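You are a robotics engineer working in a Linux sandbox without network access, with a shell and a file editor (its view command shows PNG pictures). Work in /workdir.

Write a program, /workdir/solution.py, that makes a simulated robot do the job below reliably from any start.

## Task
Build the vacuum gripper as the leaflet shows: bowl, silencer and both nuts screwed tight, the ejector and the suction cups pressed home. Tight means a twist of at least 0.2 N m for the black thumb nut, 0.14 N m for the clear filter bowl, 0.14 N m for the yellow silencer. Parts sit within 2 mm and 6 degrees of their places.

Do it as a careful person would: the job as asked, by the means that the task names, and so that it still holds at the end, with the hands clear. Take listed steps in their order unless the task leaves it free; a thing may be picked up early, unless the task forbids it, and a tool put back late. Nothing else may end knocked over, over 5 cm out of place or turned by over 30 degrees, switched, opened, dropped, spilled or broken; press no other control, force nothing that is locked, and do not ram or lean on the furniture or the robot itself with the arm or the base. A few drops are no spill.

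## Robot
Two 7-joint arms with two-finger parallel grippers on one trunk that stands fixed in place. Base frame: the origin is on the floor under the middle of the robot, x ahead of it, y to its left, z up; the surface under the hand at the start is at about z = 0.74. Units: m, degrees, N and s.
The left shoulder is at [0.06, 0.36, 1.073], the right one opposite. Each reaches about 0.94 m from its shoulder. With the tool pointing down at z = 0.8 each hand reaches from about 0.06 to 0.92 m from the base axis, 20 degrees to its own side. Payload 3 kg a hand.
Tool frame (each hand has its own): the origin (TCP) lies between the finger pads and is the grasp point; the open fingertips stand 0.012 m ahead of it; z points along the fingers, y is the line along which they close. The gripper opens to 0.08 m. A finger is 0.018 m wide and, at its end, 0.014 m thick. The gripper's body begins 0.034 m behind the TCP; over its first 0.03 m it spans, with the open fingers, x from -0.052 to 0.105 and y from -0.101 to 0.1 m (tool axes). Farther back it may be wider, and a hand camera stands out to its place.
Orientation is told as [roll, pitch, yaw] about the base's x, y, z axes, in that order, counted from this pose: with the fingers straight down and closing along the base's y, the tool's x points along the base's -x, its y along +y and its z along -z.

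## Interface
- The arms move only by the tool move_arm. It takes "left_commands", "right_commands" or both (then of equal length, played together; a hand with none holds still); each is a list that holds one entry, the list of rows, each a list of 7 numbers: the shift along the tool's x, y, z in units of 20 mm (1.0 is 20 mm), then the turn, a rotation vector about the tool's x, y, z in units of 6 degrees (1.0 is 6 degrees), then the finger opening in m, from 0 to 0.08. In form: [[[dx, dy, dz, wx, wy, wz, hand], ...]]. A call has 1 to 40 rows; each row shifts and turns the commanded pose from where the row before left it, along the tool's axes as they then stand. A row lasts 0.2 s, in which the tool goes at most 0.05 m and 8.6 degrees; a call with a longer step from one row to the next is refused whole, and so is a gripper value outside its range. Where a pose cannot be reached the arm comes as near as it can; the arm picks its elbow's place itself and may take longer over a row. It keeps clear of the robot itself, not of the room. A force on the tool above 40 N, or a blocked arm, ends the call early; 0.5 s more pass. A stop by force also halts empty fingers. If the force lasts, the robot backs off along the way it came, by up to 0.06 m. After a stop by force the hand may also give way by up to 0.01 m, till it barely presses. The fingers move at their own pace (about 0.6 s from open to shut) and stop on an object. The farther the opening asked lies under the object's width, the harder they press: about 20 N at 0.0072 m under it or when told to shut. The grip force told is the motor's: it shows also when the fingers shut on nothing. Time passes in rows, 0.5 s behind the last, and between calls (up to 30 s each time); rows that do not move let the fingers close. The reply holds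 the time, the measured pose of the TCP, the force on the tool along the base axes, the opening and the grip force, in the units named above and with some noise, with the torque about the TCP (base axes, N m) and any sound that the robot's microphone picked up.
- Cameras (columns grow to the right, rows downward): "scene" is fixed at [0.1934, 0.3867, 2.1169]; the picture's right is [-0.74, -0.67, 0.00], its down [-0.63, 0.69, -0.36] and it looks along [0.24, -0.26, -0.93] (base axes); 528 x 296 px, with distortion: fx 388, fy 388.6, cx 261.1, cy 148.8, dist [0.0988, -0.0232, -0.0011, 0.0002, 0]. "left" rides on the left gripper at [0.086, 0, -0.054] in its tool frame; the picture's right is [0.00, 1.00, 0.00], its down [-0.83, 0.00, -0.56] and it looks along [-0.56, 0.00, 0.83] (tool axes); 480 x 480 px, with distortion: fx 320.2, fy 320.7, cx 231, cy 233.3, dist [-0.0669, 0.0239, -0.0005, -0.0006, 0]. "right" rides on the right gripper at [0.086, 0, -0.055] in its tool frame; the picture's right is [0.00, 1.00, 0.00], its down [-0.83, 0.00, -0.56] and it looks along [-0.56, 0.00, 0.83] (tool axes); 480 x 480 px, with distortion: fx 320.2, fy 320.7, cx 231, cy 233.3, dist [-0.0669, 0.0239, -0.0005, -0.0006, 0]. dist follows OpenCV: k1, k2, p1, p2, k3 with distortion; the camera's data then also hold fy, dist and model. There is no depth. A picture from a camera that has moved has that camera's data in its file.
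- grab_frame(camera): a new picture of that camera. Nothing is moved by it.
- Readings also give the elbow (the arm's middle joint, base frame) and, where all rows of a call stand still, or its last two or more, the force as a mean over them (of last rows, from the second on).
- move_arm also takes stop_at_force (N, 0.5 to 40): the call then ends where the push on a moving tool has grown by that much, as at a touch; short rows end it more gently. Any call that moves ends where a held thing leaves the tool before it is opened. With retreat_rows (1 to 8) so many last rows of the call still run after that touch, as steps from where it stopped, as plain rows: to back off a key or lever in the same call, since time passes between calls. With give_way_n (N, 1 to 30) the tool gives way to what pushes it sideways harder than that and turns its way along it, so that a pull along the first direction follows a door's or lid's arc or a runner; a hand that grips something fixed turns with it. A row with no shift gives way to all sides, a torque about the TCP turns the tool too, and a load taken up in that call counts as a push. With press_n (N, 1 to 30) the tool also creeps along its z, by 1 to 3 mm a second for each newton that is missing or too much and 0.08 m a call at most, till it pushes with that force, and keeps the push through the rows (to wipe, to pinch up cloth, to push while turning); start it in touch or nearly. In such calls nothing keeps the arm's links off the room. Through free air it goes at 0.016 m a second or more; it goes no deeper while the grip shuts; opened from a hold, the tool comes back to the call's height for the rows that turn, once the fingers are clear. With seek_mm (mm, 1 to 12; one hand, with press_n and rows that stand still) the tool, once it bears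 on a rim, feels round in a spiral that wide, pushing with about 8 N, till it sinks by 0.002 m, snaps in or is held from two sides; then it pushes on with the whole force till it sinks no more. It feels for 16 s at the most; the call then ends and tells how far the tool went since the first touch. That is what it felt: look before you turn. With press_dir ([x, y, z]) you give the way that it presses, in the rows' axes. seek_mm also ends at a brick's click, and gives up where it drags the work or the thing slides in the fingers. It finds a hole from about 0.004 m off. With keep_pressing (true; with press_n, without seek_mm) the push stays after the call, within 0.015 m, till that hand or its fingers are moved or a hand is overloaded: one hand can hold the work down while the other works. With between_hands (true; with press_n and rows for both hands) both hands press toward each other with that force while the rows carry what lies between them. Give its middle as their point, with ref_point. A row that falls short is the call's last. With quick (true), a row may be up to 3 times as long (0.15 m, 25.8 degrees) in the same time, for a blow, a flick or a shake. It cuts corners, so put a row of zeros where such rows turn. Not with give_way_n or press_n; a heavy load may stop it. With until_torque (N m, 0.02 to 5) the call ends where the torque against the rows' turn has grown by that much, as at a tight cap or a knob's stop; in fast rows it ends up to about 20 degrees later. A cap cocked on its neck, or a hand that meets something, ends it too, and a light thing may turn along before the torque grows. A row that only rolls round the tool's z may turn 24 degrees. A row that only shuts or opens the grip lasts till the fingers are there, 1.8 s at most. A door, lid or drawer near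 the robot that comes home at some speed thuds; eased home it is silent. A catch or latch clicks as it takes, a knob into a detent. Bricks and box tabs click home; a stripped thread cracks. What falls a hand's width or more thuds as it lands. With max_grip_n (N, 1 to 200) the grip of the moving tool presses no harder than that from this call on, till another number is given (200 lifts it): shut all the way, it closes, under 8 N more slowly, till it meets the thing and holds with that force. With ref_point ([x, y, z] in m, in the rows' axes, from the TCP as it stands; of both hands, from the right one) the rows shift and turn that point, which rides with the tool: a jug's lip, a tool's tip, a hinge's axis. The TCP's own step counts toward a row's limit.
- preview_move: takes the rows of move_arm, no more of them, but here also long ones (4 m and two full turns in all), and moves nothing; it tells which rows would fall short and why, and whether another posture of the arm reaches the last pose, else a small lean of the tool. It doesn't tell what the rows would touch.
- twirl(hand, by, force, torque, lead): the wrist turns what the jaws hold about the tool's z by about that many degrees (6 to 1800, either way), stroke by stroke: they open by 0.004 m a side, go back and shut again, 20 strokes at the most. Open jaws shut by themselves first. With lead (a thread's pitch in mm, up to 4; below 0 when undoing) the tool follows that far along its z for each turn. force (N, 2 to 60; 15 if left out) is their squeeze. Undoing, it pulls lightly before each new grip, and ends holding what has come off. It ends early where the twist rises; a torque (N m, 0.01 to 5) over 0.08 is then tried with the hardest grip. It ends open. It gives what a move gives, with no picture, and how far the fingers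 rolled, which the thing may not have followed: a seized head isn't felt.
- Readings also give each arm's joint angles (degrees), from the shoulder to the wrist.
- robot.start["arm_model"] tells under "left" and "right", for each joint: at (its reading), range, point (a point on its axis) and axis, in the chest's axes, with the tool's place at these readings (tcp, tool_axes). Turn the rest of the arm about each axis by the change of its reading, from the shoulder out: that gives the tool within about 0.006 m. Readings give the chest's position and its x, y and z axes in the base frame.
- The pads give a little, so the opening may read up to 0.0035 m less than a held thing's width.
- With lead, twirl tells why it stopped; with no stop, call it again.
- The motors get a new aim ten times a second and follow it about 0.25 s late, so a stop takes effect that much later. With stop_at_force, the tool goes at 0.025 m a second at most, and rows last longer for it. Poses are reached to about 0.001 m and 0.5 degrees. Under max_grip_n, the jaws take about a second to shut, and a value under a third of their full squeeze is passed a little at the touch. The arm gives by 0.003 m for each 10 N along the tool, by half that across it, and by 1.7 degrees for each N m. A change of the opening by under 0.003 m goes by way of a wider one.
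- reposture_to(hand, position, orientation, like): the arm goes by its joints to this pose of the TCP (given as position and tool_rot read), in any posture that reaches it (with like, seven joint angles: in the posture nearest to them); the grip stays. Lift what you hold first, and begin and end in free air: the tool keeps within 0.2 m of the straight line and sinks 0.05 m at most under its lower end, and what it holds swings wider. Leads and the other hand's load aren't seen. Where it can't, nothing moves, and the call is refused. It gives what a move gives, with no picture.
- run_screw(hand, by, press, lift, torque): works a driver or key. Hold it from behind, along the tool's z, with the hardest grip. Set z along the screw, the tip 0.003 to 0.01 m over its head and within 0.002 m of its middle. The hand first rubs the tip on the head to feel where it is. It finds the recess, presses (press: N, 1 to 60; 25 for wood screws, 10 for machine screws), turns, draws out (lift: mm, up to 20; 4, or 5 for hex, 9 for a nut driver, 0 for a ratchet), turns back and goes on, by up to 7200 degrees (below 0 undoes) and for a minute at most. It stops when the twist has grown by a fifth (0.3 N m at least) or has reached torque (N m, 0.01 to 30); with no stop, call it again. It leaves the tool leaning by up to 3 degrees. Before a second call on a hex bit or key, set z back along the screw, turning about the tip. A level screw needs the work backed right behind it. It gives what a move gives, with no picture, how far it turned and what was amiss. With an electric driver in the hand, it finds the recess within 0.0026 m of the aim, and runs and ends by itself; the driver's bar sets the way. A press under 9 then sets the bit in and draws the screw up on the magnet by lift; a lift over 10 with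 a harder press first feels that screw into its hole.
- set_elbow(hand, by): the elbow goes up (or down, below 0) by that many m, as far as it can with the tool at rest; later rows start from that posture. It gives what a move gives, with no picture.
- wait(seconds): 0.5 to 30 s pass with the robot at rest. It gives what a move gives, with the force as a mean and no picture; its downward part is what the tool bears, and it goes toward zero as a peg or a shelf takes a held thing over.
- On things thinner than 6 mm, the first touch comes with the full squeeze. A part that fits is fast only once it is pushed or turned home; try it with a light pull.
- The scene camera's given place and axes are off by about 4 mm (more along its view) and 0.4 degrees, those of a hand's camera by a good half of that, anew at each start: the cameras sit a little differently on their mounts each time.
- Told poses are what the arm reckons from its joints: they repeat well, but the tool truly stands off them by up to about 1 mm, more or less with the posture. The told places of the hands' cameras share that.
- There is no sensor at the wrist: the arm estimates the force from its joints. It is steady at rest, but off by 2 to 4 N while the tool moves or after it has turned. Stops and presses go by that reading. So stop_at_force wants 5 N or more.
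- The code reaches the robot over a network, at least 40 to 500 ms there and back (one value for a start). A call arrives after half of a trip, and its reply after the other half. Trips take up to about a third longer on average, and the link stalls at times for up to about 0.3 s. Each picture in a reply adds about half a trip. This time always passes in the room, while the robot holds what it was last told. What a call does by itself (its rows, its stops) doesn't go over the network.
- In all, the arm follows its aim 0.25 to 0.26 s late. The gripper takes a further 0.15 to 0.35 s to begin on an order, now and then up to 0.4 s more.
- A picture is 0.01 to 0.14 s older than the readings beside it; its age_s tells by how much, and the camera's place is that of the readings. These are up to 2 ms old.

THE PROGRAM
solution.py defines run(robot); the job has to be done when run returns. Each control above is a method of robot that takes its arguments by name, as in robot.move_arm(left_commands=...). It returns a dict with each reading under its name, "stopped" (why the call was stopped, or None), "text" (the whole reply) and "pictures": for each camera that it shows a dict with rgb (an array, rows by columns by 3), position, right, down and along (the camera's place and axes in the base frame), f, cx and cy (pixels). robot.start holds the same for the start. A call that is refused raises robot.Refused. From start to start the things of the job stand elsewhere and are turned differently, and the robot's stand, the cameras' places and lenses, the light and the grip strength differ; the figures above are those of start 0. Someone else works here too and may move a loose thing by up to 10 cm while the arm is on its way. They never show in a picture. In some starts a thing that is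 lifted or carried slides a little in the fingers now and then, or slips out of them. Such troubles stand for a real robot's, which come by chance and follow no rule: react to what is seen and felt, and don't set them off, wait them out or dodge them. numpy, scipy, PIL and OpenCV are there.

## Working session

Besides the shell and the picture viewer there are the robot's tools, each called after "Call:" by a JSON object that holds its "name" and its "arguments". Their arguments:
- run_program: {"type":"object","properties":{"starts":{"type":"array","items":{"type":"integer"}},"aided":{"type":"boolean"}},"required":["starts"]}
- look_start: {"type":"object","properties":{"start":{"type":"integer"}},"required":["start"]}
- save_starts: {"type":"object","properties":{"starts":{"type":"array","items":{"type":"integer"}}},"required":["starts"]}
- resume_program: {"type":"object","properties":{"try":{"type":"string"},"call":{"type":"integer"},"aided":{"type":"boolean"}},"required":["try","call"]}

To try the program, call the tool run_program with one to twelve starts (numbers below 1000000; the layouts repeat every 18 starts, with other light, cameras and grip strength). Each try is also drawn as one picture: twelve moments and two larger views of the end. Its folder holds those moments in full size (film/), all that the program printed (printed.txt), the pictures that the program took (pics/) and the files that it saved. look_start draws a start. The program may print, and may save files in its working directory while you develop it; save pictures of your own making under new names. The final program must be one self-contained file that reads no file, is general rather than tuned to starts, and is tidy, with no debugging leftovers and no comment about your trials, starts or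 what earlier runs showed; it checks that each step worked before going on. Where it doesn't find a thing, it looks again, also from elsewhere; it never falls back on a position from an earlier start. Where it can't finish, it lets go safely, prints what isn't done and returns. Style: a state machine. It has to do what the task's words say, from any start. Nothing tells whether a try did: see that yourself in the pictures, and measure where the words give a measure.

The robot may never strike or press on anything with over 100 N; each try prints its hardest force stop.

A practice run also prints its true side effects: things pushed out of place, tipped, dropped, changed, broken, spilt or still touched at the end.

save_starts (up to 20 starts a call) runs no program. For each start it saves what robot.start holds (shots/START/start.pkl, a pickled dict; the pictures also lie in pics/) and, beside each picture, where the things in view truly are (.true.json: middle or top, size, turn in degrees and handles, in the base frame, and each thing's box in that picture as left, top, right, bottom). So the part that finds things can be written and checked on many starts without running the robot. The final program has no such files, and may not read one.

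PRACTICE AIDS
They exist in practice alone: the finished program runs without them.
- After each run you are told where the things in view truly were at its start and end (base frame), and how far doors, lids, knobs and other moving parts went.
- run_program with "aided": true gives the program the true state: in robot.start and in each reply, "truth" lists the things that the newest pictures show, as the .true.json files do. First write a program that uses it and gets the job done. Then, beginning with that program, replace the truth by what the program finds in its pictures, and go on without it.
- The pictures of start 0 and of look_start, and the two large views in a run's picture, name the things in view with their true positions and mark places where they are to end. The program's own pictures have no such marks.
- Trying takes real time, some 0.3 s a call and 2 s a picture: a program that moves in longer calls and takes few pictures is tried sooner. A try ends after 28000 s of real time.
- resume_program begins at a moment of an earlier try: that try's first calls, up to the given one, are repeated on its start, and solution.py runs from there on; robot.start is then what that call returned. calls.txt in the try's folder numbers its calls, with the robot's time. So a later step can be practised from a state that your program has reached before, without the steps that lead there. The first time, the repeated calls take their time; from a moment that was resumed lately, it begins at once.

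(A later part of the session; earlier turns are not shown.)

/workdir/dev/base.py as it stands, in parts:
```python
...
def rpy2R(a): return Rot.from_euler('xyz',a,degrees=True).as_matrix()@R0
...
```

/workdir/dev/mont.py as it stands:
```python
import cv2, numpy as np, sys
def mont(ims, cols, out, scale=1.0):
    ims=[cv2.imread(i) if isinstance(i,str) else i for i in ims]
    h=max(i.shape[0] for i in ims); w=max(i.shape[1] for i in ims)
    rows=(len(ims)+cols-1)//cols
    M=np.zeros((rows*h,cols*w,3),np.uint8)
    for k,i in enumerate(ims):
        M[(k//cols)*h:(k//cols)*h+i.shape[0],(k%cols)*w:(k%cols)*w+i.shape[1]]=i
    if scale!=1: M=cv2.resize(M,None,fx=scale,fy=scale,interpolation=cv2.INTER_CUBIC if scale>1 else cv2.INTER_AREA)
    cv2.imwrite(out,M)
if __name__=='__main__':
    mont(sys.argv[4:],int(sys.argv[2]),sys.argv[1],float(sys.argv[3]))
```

View /workdir/view/a.png

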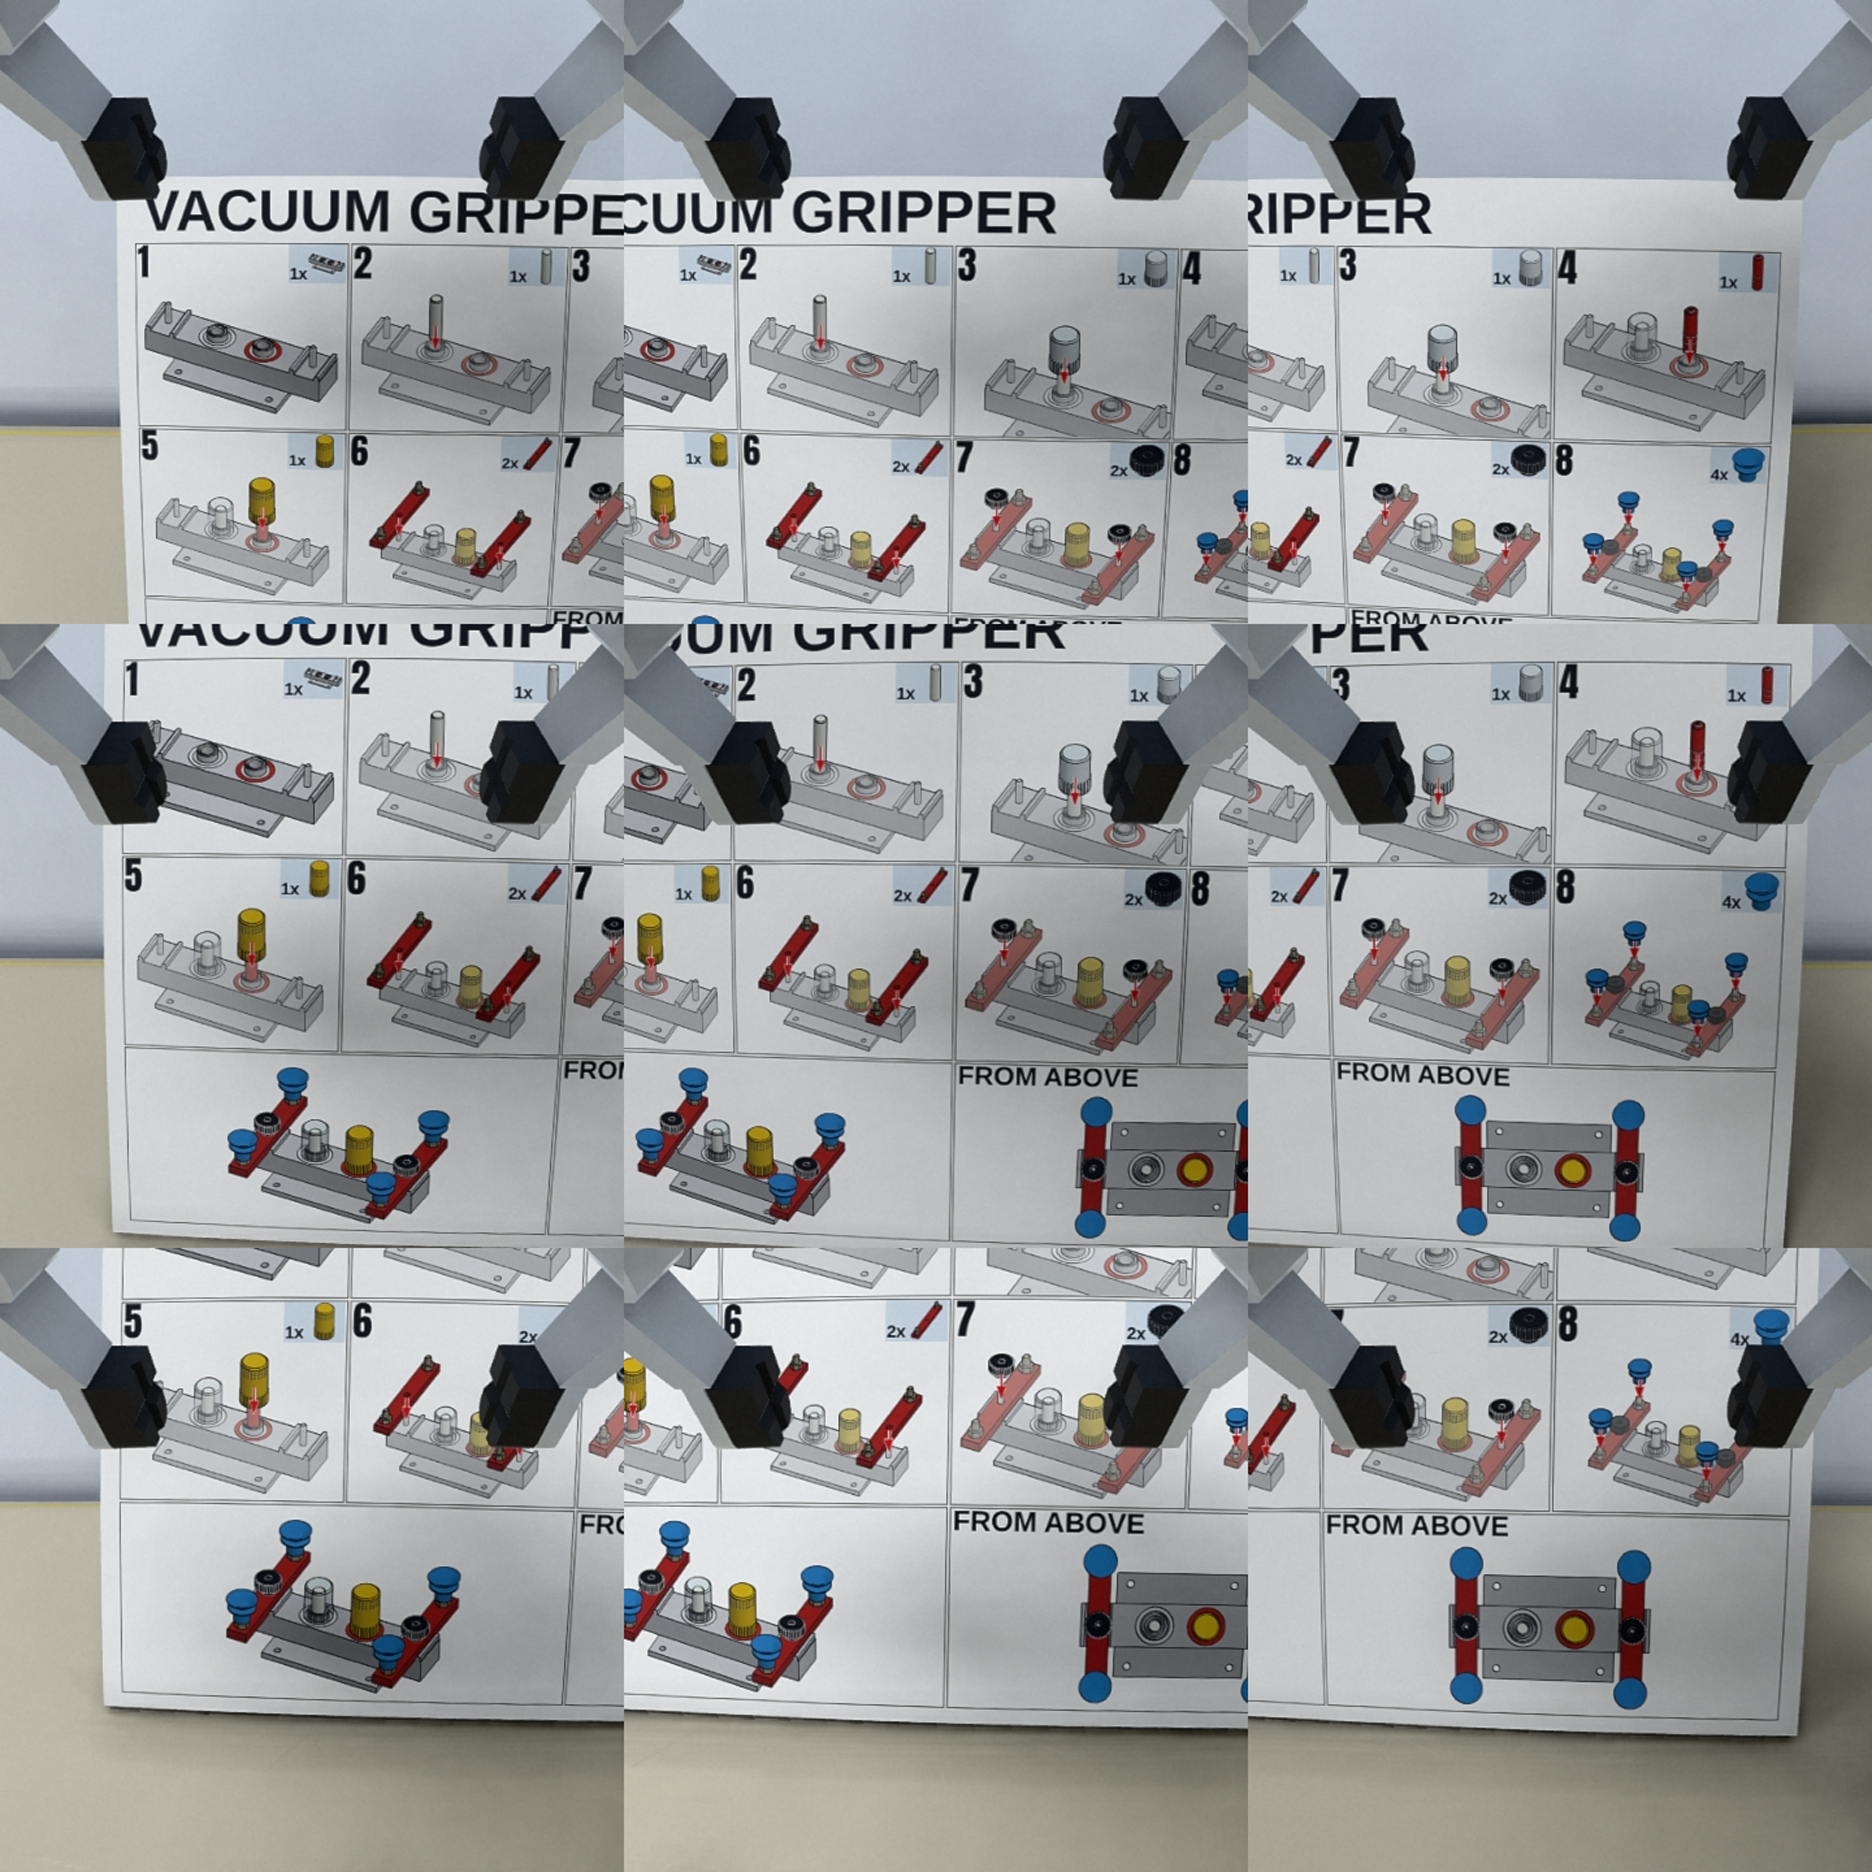

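View /workdir/view/c.png

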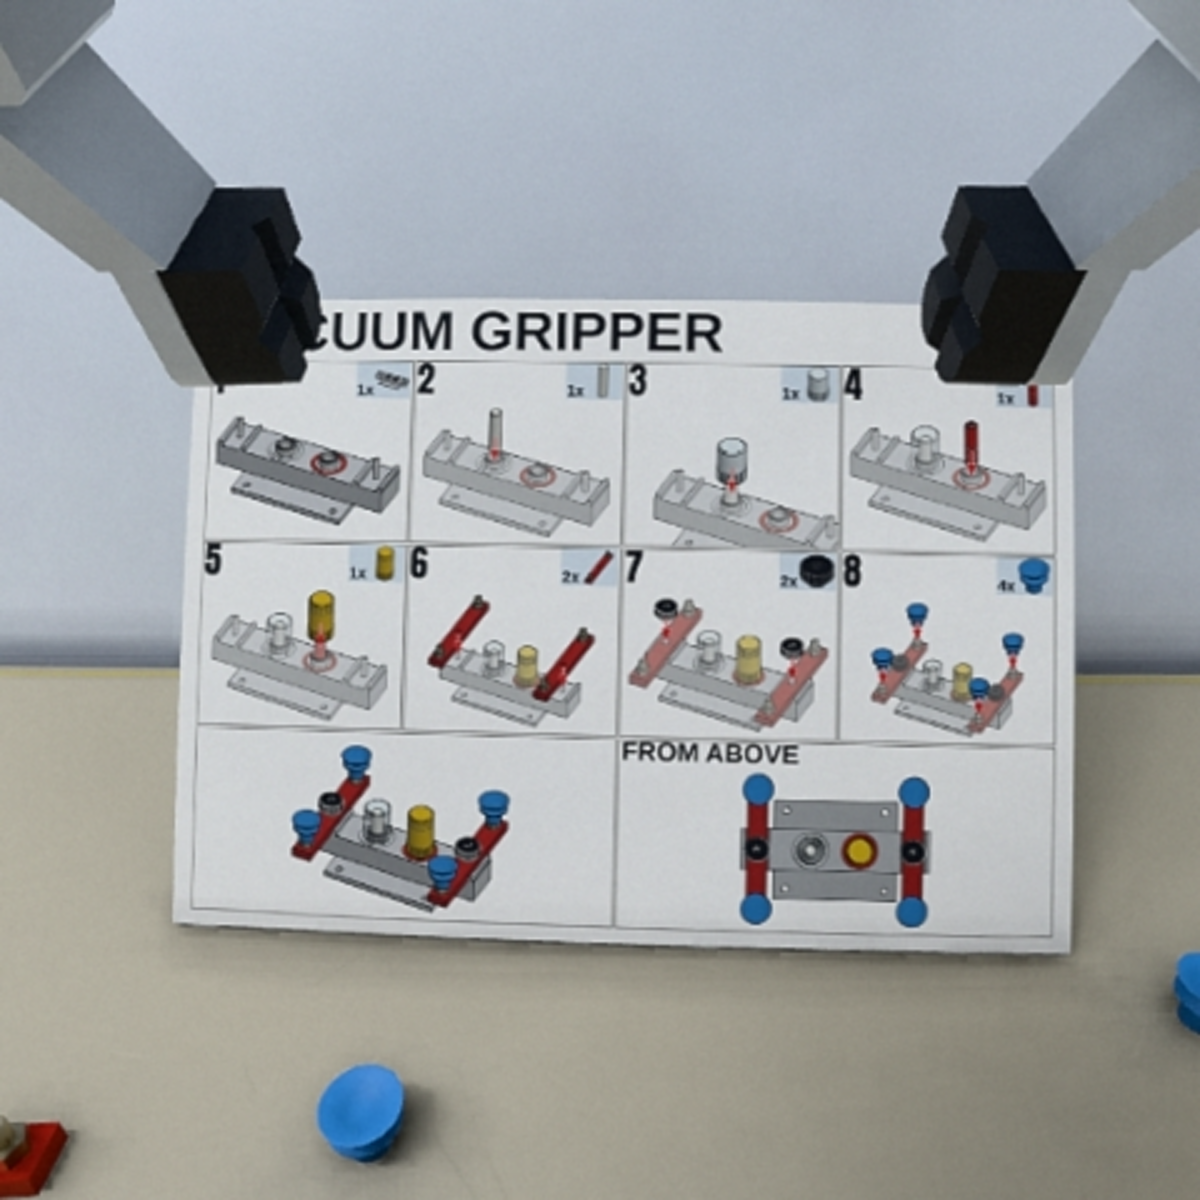

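View /workdir/view/b.png

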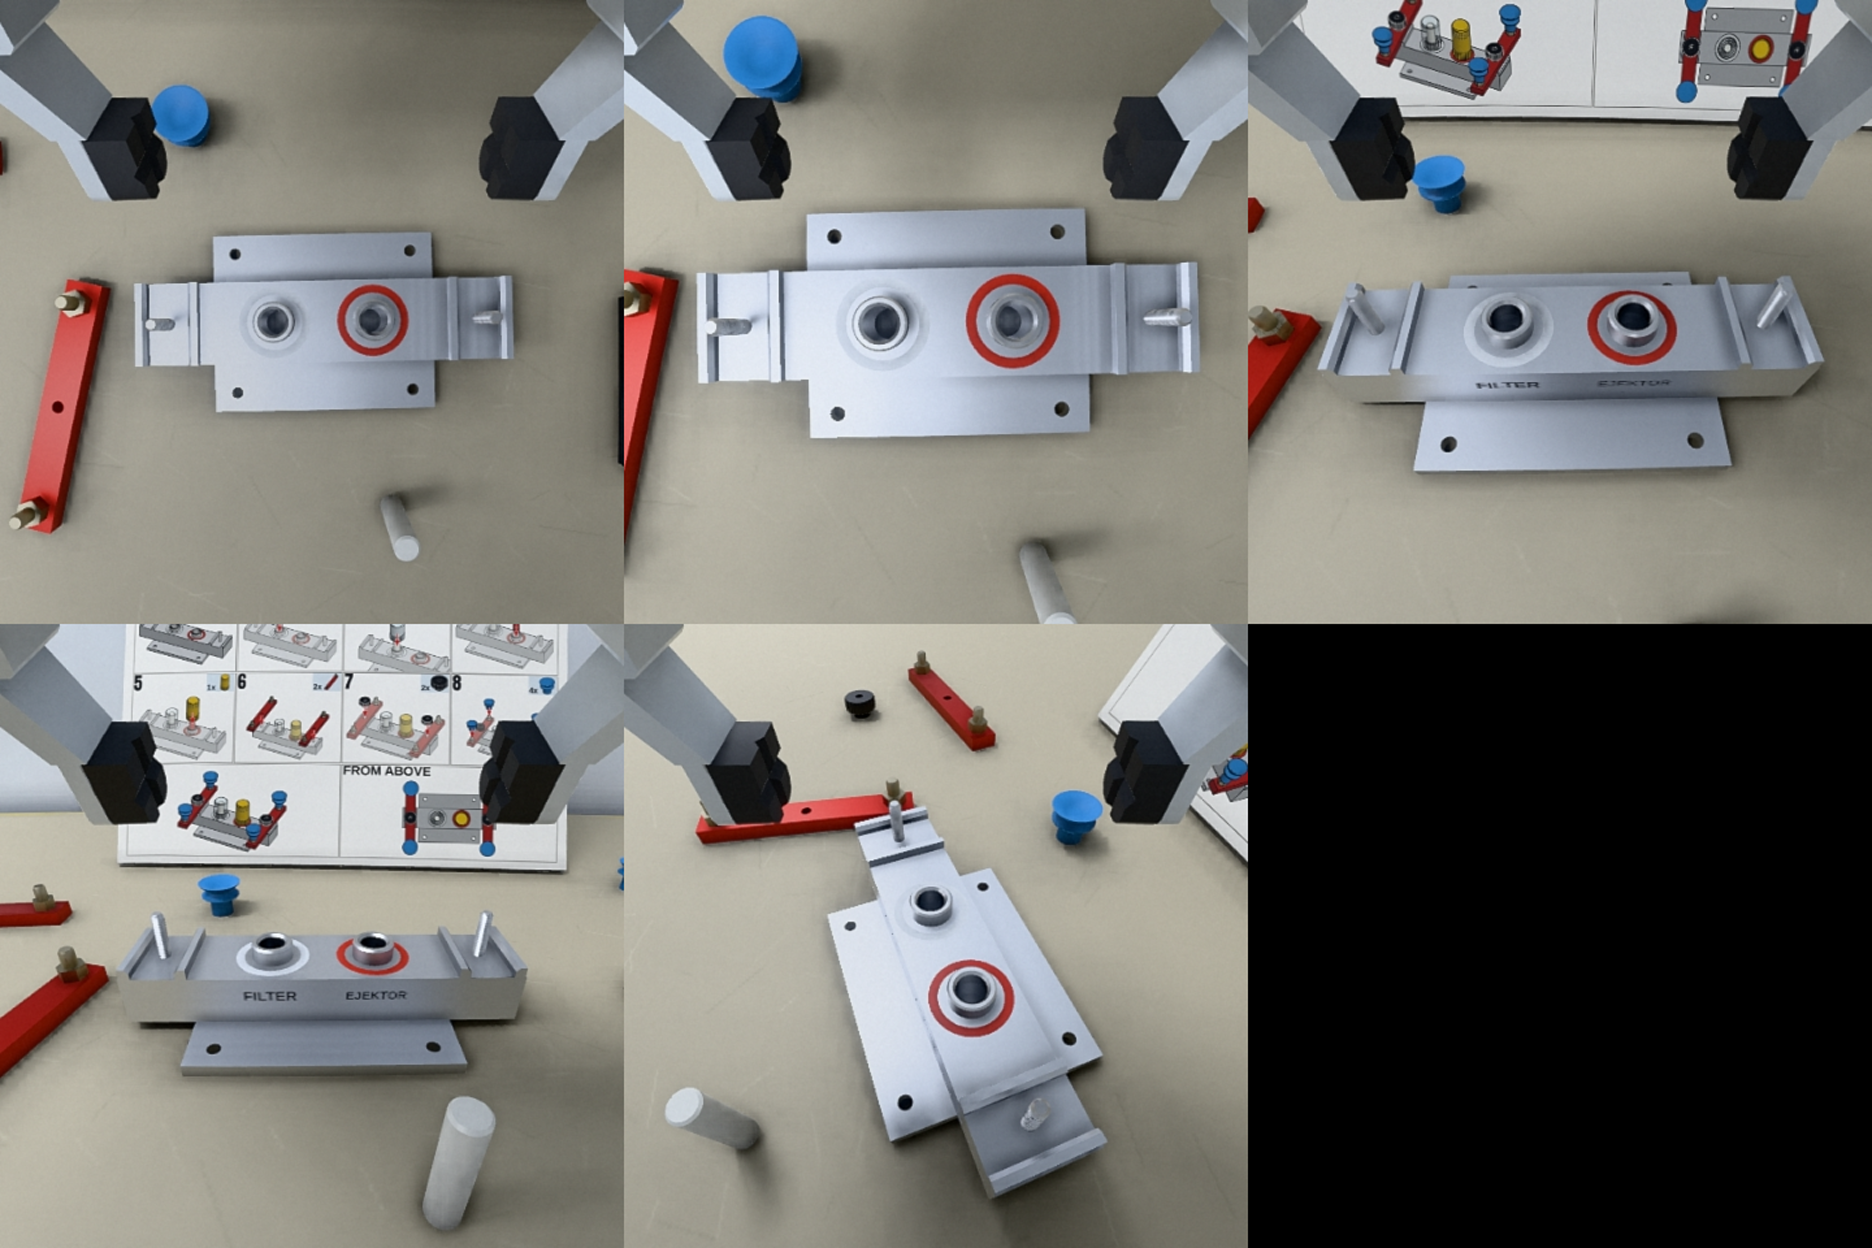

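View /workdir/view/d.png

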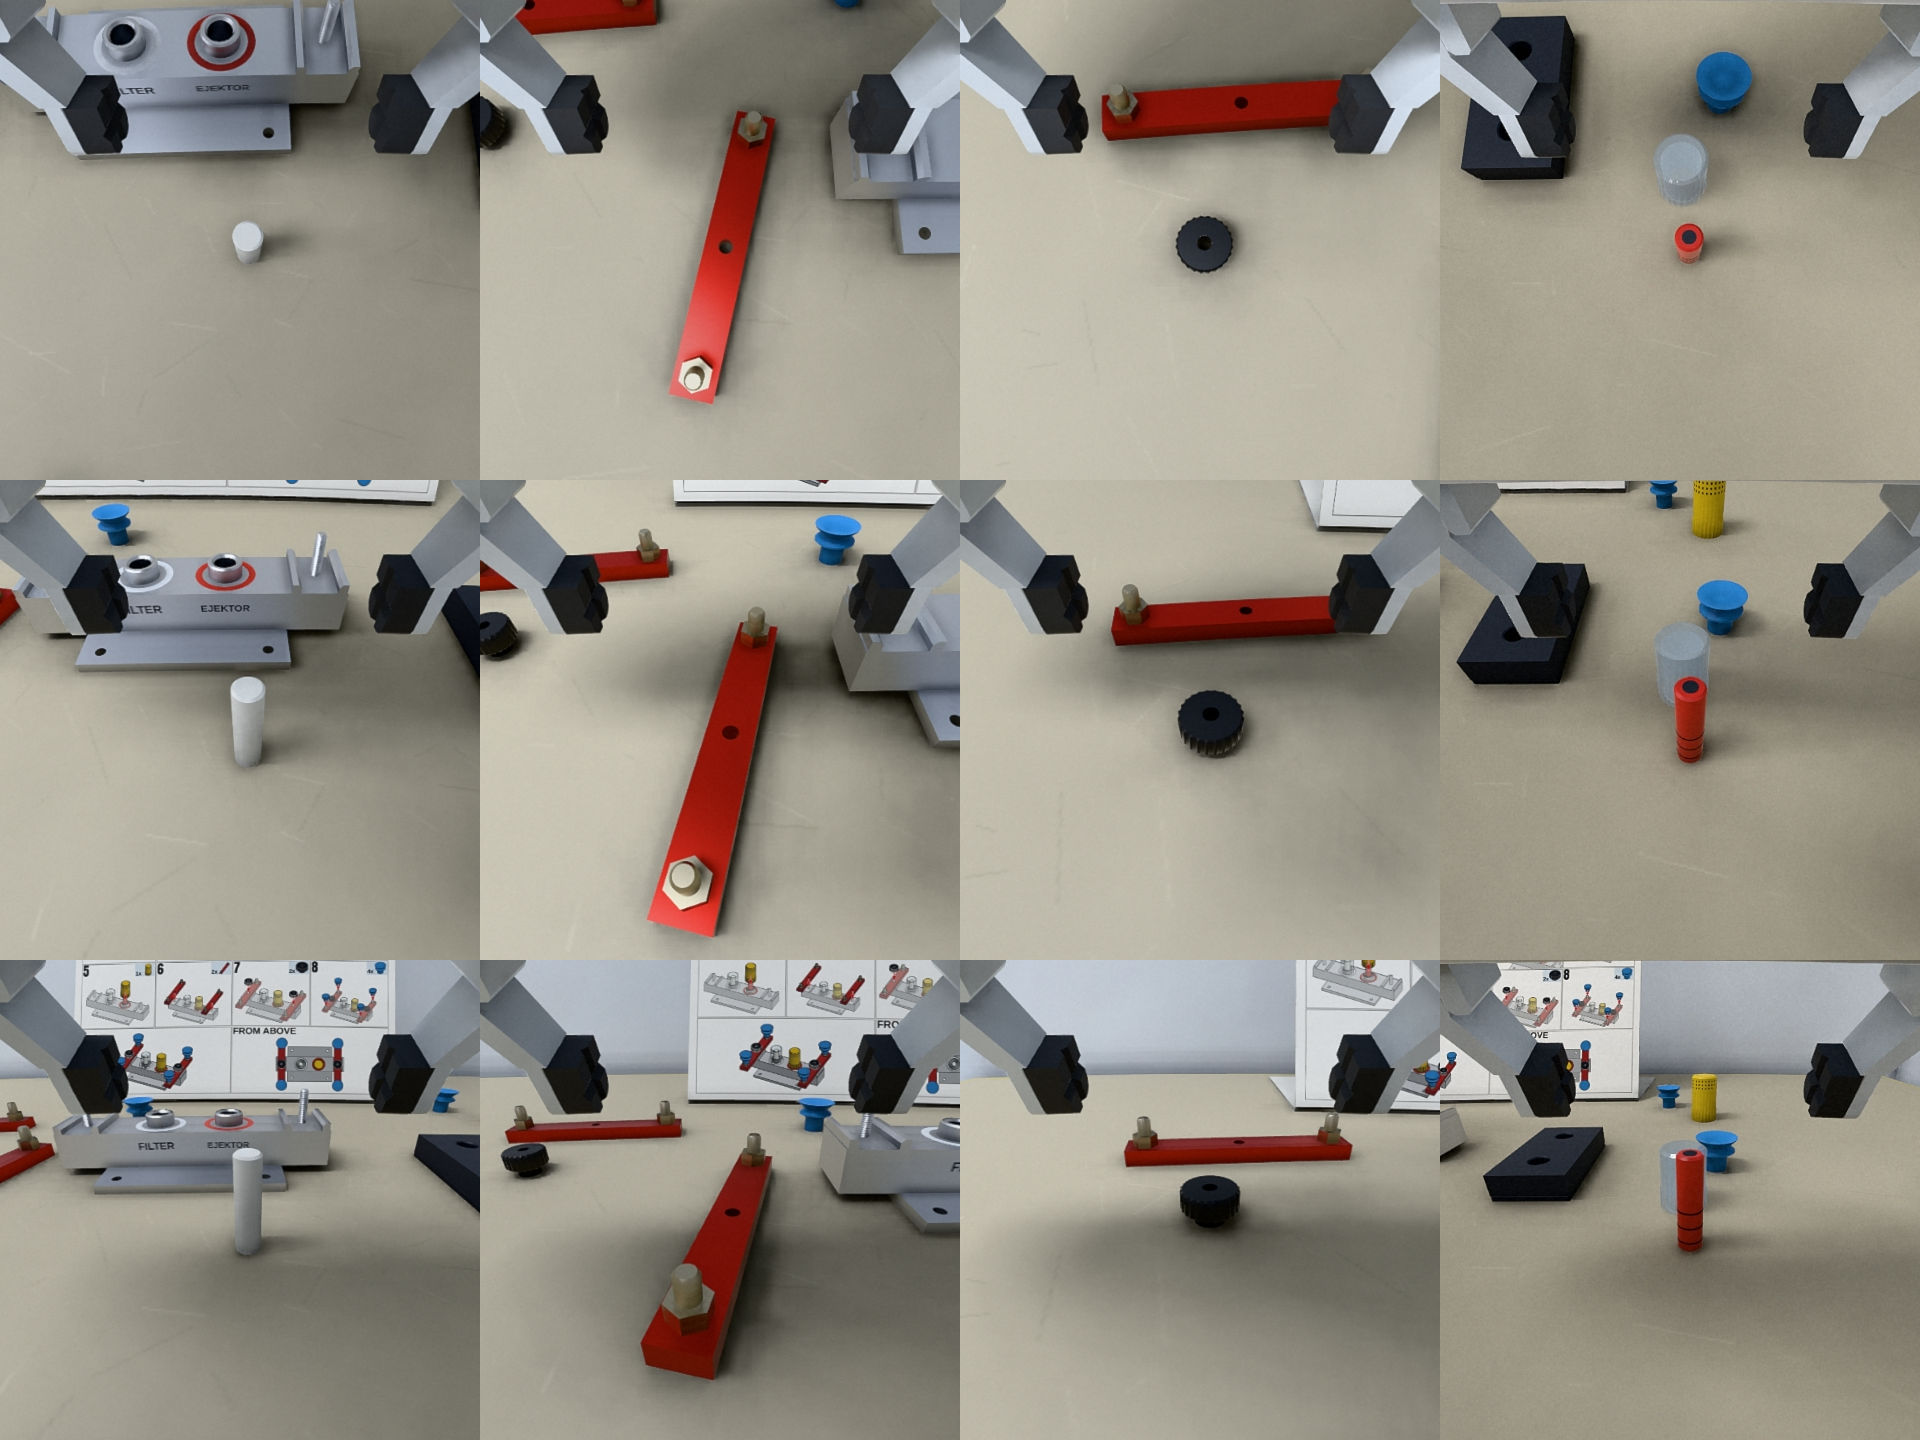

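View /workdir/view/e.png

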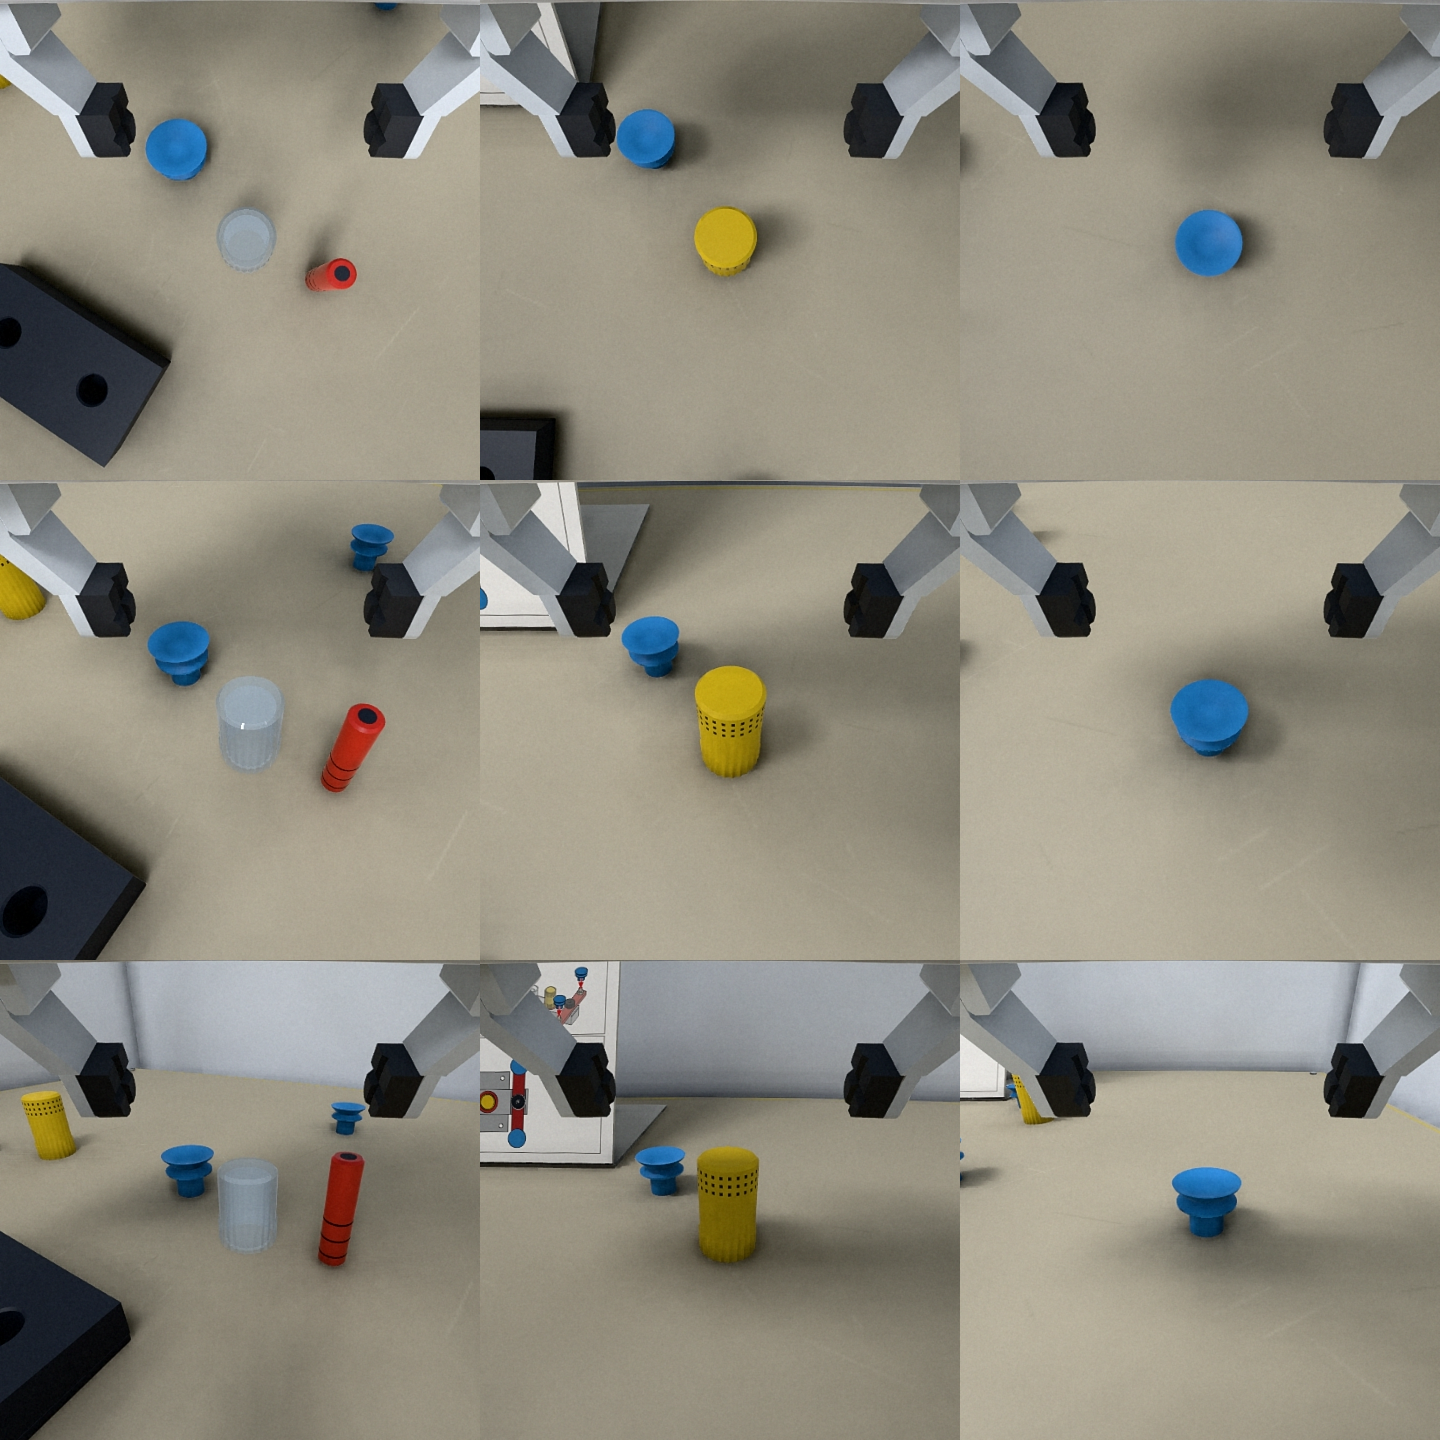

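```bash
cd /workdir; python3 - <<'E'
import pickle,cv2,sys,numpy as np
sys.path.insert(0,'dev')
from mont import mont
from base import *
for s in range(18):
    d=pickle.load(open(f'shots/{s}/start.pkl','rb'))
    o=[]
    for h in('left','right'):
        p=np.array(d[h+'_position']);R=rpy2R(d[h+'_tool_rot']);c=d['pictures'][h]
        o+=[p.round(2),(R.T@(c['position']-p)*1000).round(1),(R.T@c['along']).round(3),c['f'],c['cx'],c['cy'],c['dist'][0]]
    print(s,d['chest position'],*o)
L=lambda n: pickle.load(open(f'runs/003_start0/{n}.pkl','rb'))['rgb'][::-1,::-1,::-1].copy()
Z=lambda im,x,y,w,h,s: cv2.resize(im[y:y+h,x:x+w],None,fx=s,fy=s,interpolation=cv2.INTER_CUBIC)
mont([Z(L('body1'),240,150,220,160,4),Z(L('body2'),240,190,220,160,4),Z(L('body3'),220,200,220,160,4),Z(L('filt1'),150,30,220,160,4)],2,'view/a.png')
E
```

```text
0 [-0.0, -0.0002, 1.073] [0.54 0.18 1.04] [ 84.6  -0.3 -54.4] [-0.563  0.     0.827] 320.2 231.0 233.3 -0.0669 [ 0.63 -0.23  1.07] [ 85.5  -0.1 -55.1] [-0.562 -0.     0.827] 320.2 231.0 233.3 -0.0669
1 [-0.0001, -0.0001, 1.073] [0.54 0.31 1.06] [ 85.4  -0.7 -54.3] [-0.562 -0.     0.827] 320.2 231.0 233.3 -0.0669 [ 0.63 -0.24  1.03] [ 85.7   0.  -55.2] [-0.561 -0.     0.828] 320.2 231.0 233.3 -0.0669
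2 [0.0001, 0.0, 1.073] [0.53 0.27 1.02] [ 85.2  -1.1 -54.2] [-0.563 -0.001  0.826] 320.2 231.0 233.3 -0.0669 [ 0.52 -0.22  1.01] [ 85.7  -0.3 -54.8] [-0.563 -0.     0.826] 320.2 231.0 233.3 -0.0669
3 [0.0001, -0.0001, 1.0729] [0.48 0.23 1.01] [ 84.8   0.4 -54.1] [-0.563  0.003  0.826] 320.2 231.0 233.3 -0.0669 [ 0.61 -0.19  1.05] [ 85.4  -0.  -54.9] [-0.562  0.003  0.827] 320.2 231.0 233.3 -0.0669
4 [0.0002, 0.0002, 1.0732] [0.45 0.24 1.07] [ 86.7  -0.1 -54.1] [-0.562 -0.001  0.827] 320.2 231.0 233.3 -0.0669 [ 0.52 -0.22  1.05] [ 85.8   0.  -55.5] [-0.562 -0.     0.828] 320.2 231.0 233.3 -0.0669
5 [0.0001, -0.0001, 1.073] [0.52 0.23 1.  ] [ 86.8  -0.8 -54.2] [-0.563 -0.001  0.827] 320.2 231.0 233.3 -0.0669 [ 0.5  -0.24  1.01] [ 85.9  -0.2 -55.2] [-0.563 -0.001  0.827] 320.2 231.0 233.3 -0.0669
6 [0.0002, -0.0001, 1.0731] [0.65 0.15 1.06] [ 86.3   0.2 -54.4] [-0.559 -0.     0.829] 320.2 231.0 233.3 -0.0669 [ 0.51 -0.27  1.02] [ 85.7   0.  -54.8] [-0.56  -0.002  0.829] 320.2 231.0 233.3 -0.0669
7 [0.0001, 0.0, 1.0729] [0.48 0.34 1.06] [ 84.8   1.3 -54.5] [-0.564  0.002  0.826] 320.2 231.0 233.3 -0.0669 [ 0.48 -0.04  1.04] [ 85.6  -0.2 -55.2] [-0.563  0.002  0.826] 320.2 231.0 233.3 -0.0669
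8 [0.0, 0.0001, 1.0729] [0.48 0.2  1.  ] [ 86.   -0.8 -54.3] [-0.562  0.     0.827] 320.2 231.0 233.3 -0.0669 [ 0.58 -0.24  1.09] [ 85.7  -0.2 -55. ] [-0.563  0.001  0.827] 320.2 231.0 233.3 -0.0669
9 [0.0, 0.0001, 1.073] [0.59 0.24 1.03] [ 84.6  -0.5 -54.7] [-0.562 -0.001  0.827] 320.2 231.0 233.3 -0.0669 [ 0.61 -0.28  1.05] [ 85.7  -0.1 -55.2] [-0.563 -0.001  0.826] 320.2 231.0 233.3 -0.0669
10 [-0.0001, -0.0001, 1.073] [0.52 0.22 1.  ] [ 87.    0.3 -54.3] [-0.562 -0.003  0.827] 320.2 231.0 233.3 -0.0669 [ 0.56 -0.24  1.  ] [ 85.8   0.  -55. ] [-0.563 -0.003  0.826] 320.2 231.0 233.3 -0.0669
11 [0.0001, 0.0, 1.0731] [0.52 0.16 1.  ] [ 85.8  -1.  -54.3] [-0.562 -0.     0.827] 320.2 231.0 233.3 -0.0669 [ 0.49 -0.25  1.09] [ 86.1  -0.4 -55.2] [-0.562 -0.     0.827] 320.2 231.0 233.3 -0.0669
12 [-0.0001, -0.0001, 1.073] [0.59 0.21 1.03] [ 86.8   1.1 -54.5] [-0.562 -0.001  0.827] 320.2 231.0 233.3 -0.0669 [ 0.5  -0.32  1.06] [ 85.6   0.3 -55.4] [-0.562 -0.001  0.827] 320.2 231.0 233.3 -0.0669
13 [0.0001, 0.0001, 1.073] [0.52 0.19 1.02] [ 84.3  -0.8 -54.5] [-0.562 -0.     0.827] 320.2 231.0 233.3 -0.0669 [ 0.57 -0.26  1.02] [ 85.3  -0.1 -55.1] [-0.563 -0.     0.827] 320.2 231.0 233.3 -0.0669
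14 [-0.0, 0.0001, 1.0731] [0.6  0.3  0.99] [ 84.2  -0.4 -54.3] [-0.563 -0.     0.826] 320.2 231.0 233.3 -0.0669 [ 0.55 -0.14  1.04] [ 85.6  -0.4 -55.1] [-0.563 -0.001  0.826] 320.2 231.0 233.3 -0.0669
15 [0.0001, 0.0002, 1.0728] [0.63 0.25 1.05] [ 87.1  -0.2 -54.6] [-0.561 -0.     0.828] 320.2 231.0 233.3 -0.0669 [ 0.57 -0.31  1.03] [ 85.8   0.  -55.2] [-0.563 -0.     0.827] 320.2 231.0 233.3 -0.0669
16 [-0.0, -0.0, 1.0729] [0.57 0.12 0.99] [ 85.1   0.9 -54.4] [-0.562 -0.002  0.827] 320.2 231.0 233.3 -0.0669 [ 0.56 -0.36  1.08] [ 85.5  -0.1 -55. ] [-0.562 -0.001  0.827] 320.2 231.0 233.3 -0.0669
17 [0.0, 0.0, 1.0731] [0.64 0.18 1.08] [ 86.   -0.8 -54.8] [-0.562  0.001  0.827] 320.2 231.0 233.3 -0.0669 [ 0.48 -0.27  1.05] [ 85.8   0.1 -55. ] [-0.563  0.     0.826] 320.2 231.0 233.3 -0.0669
```

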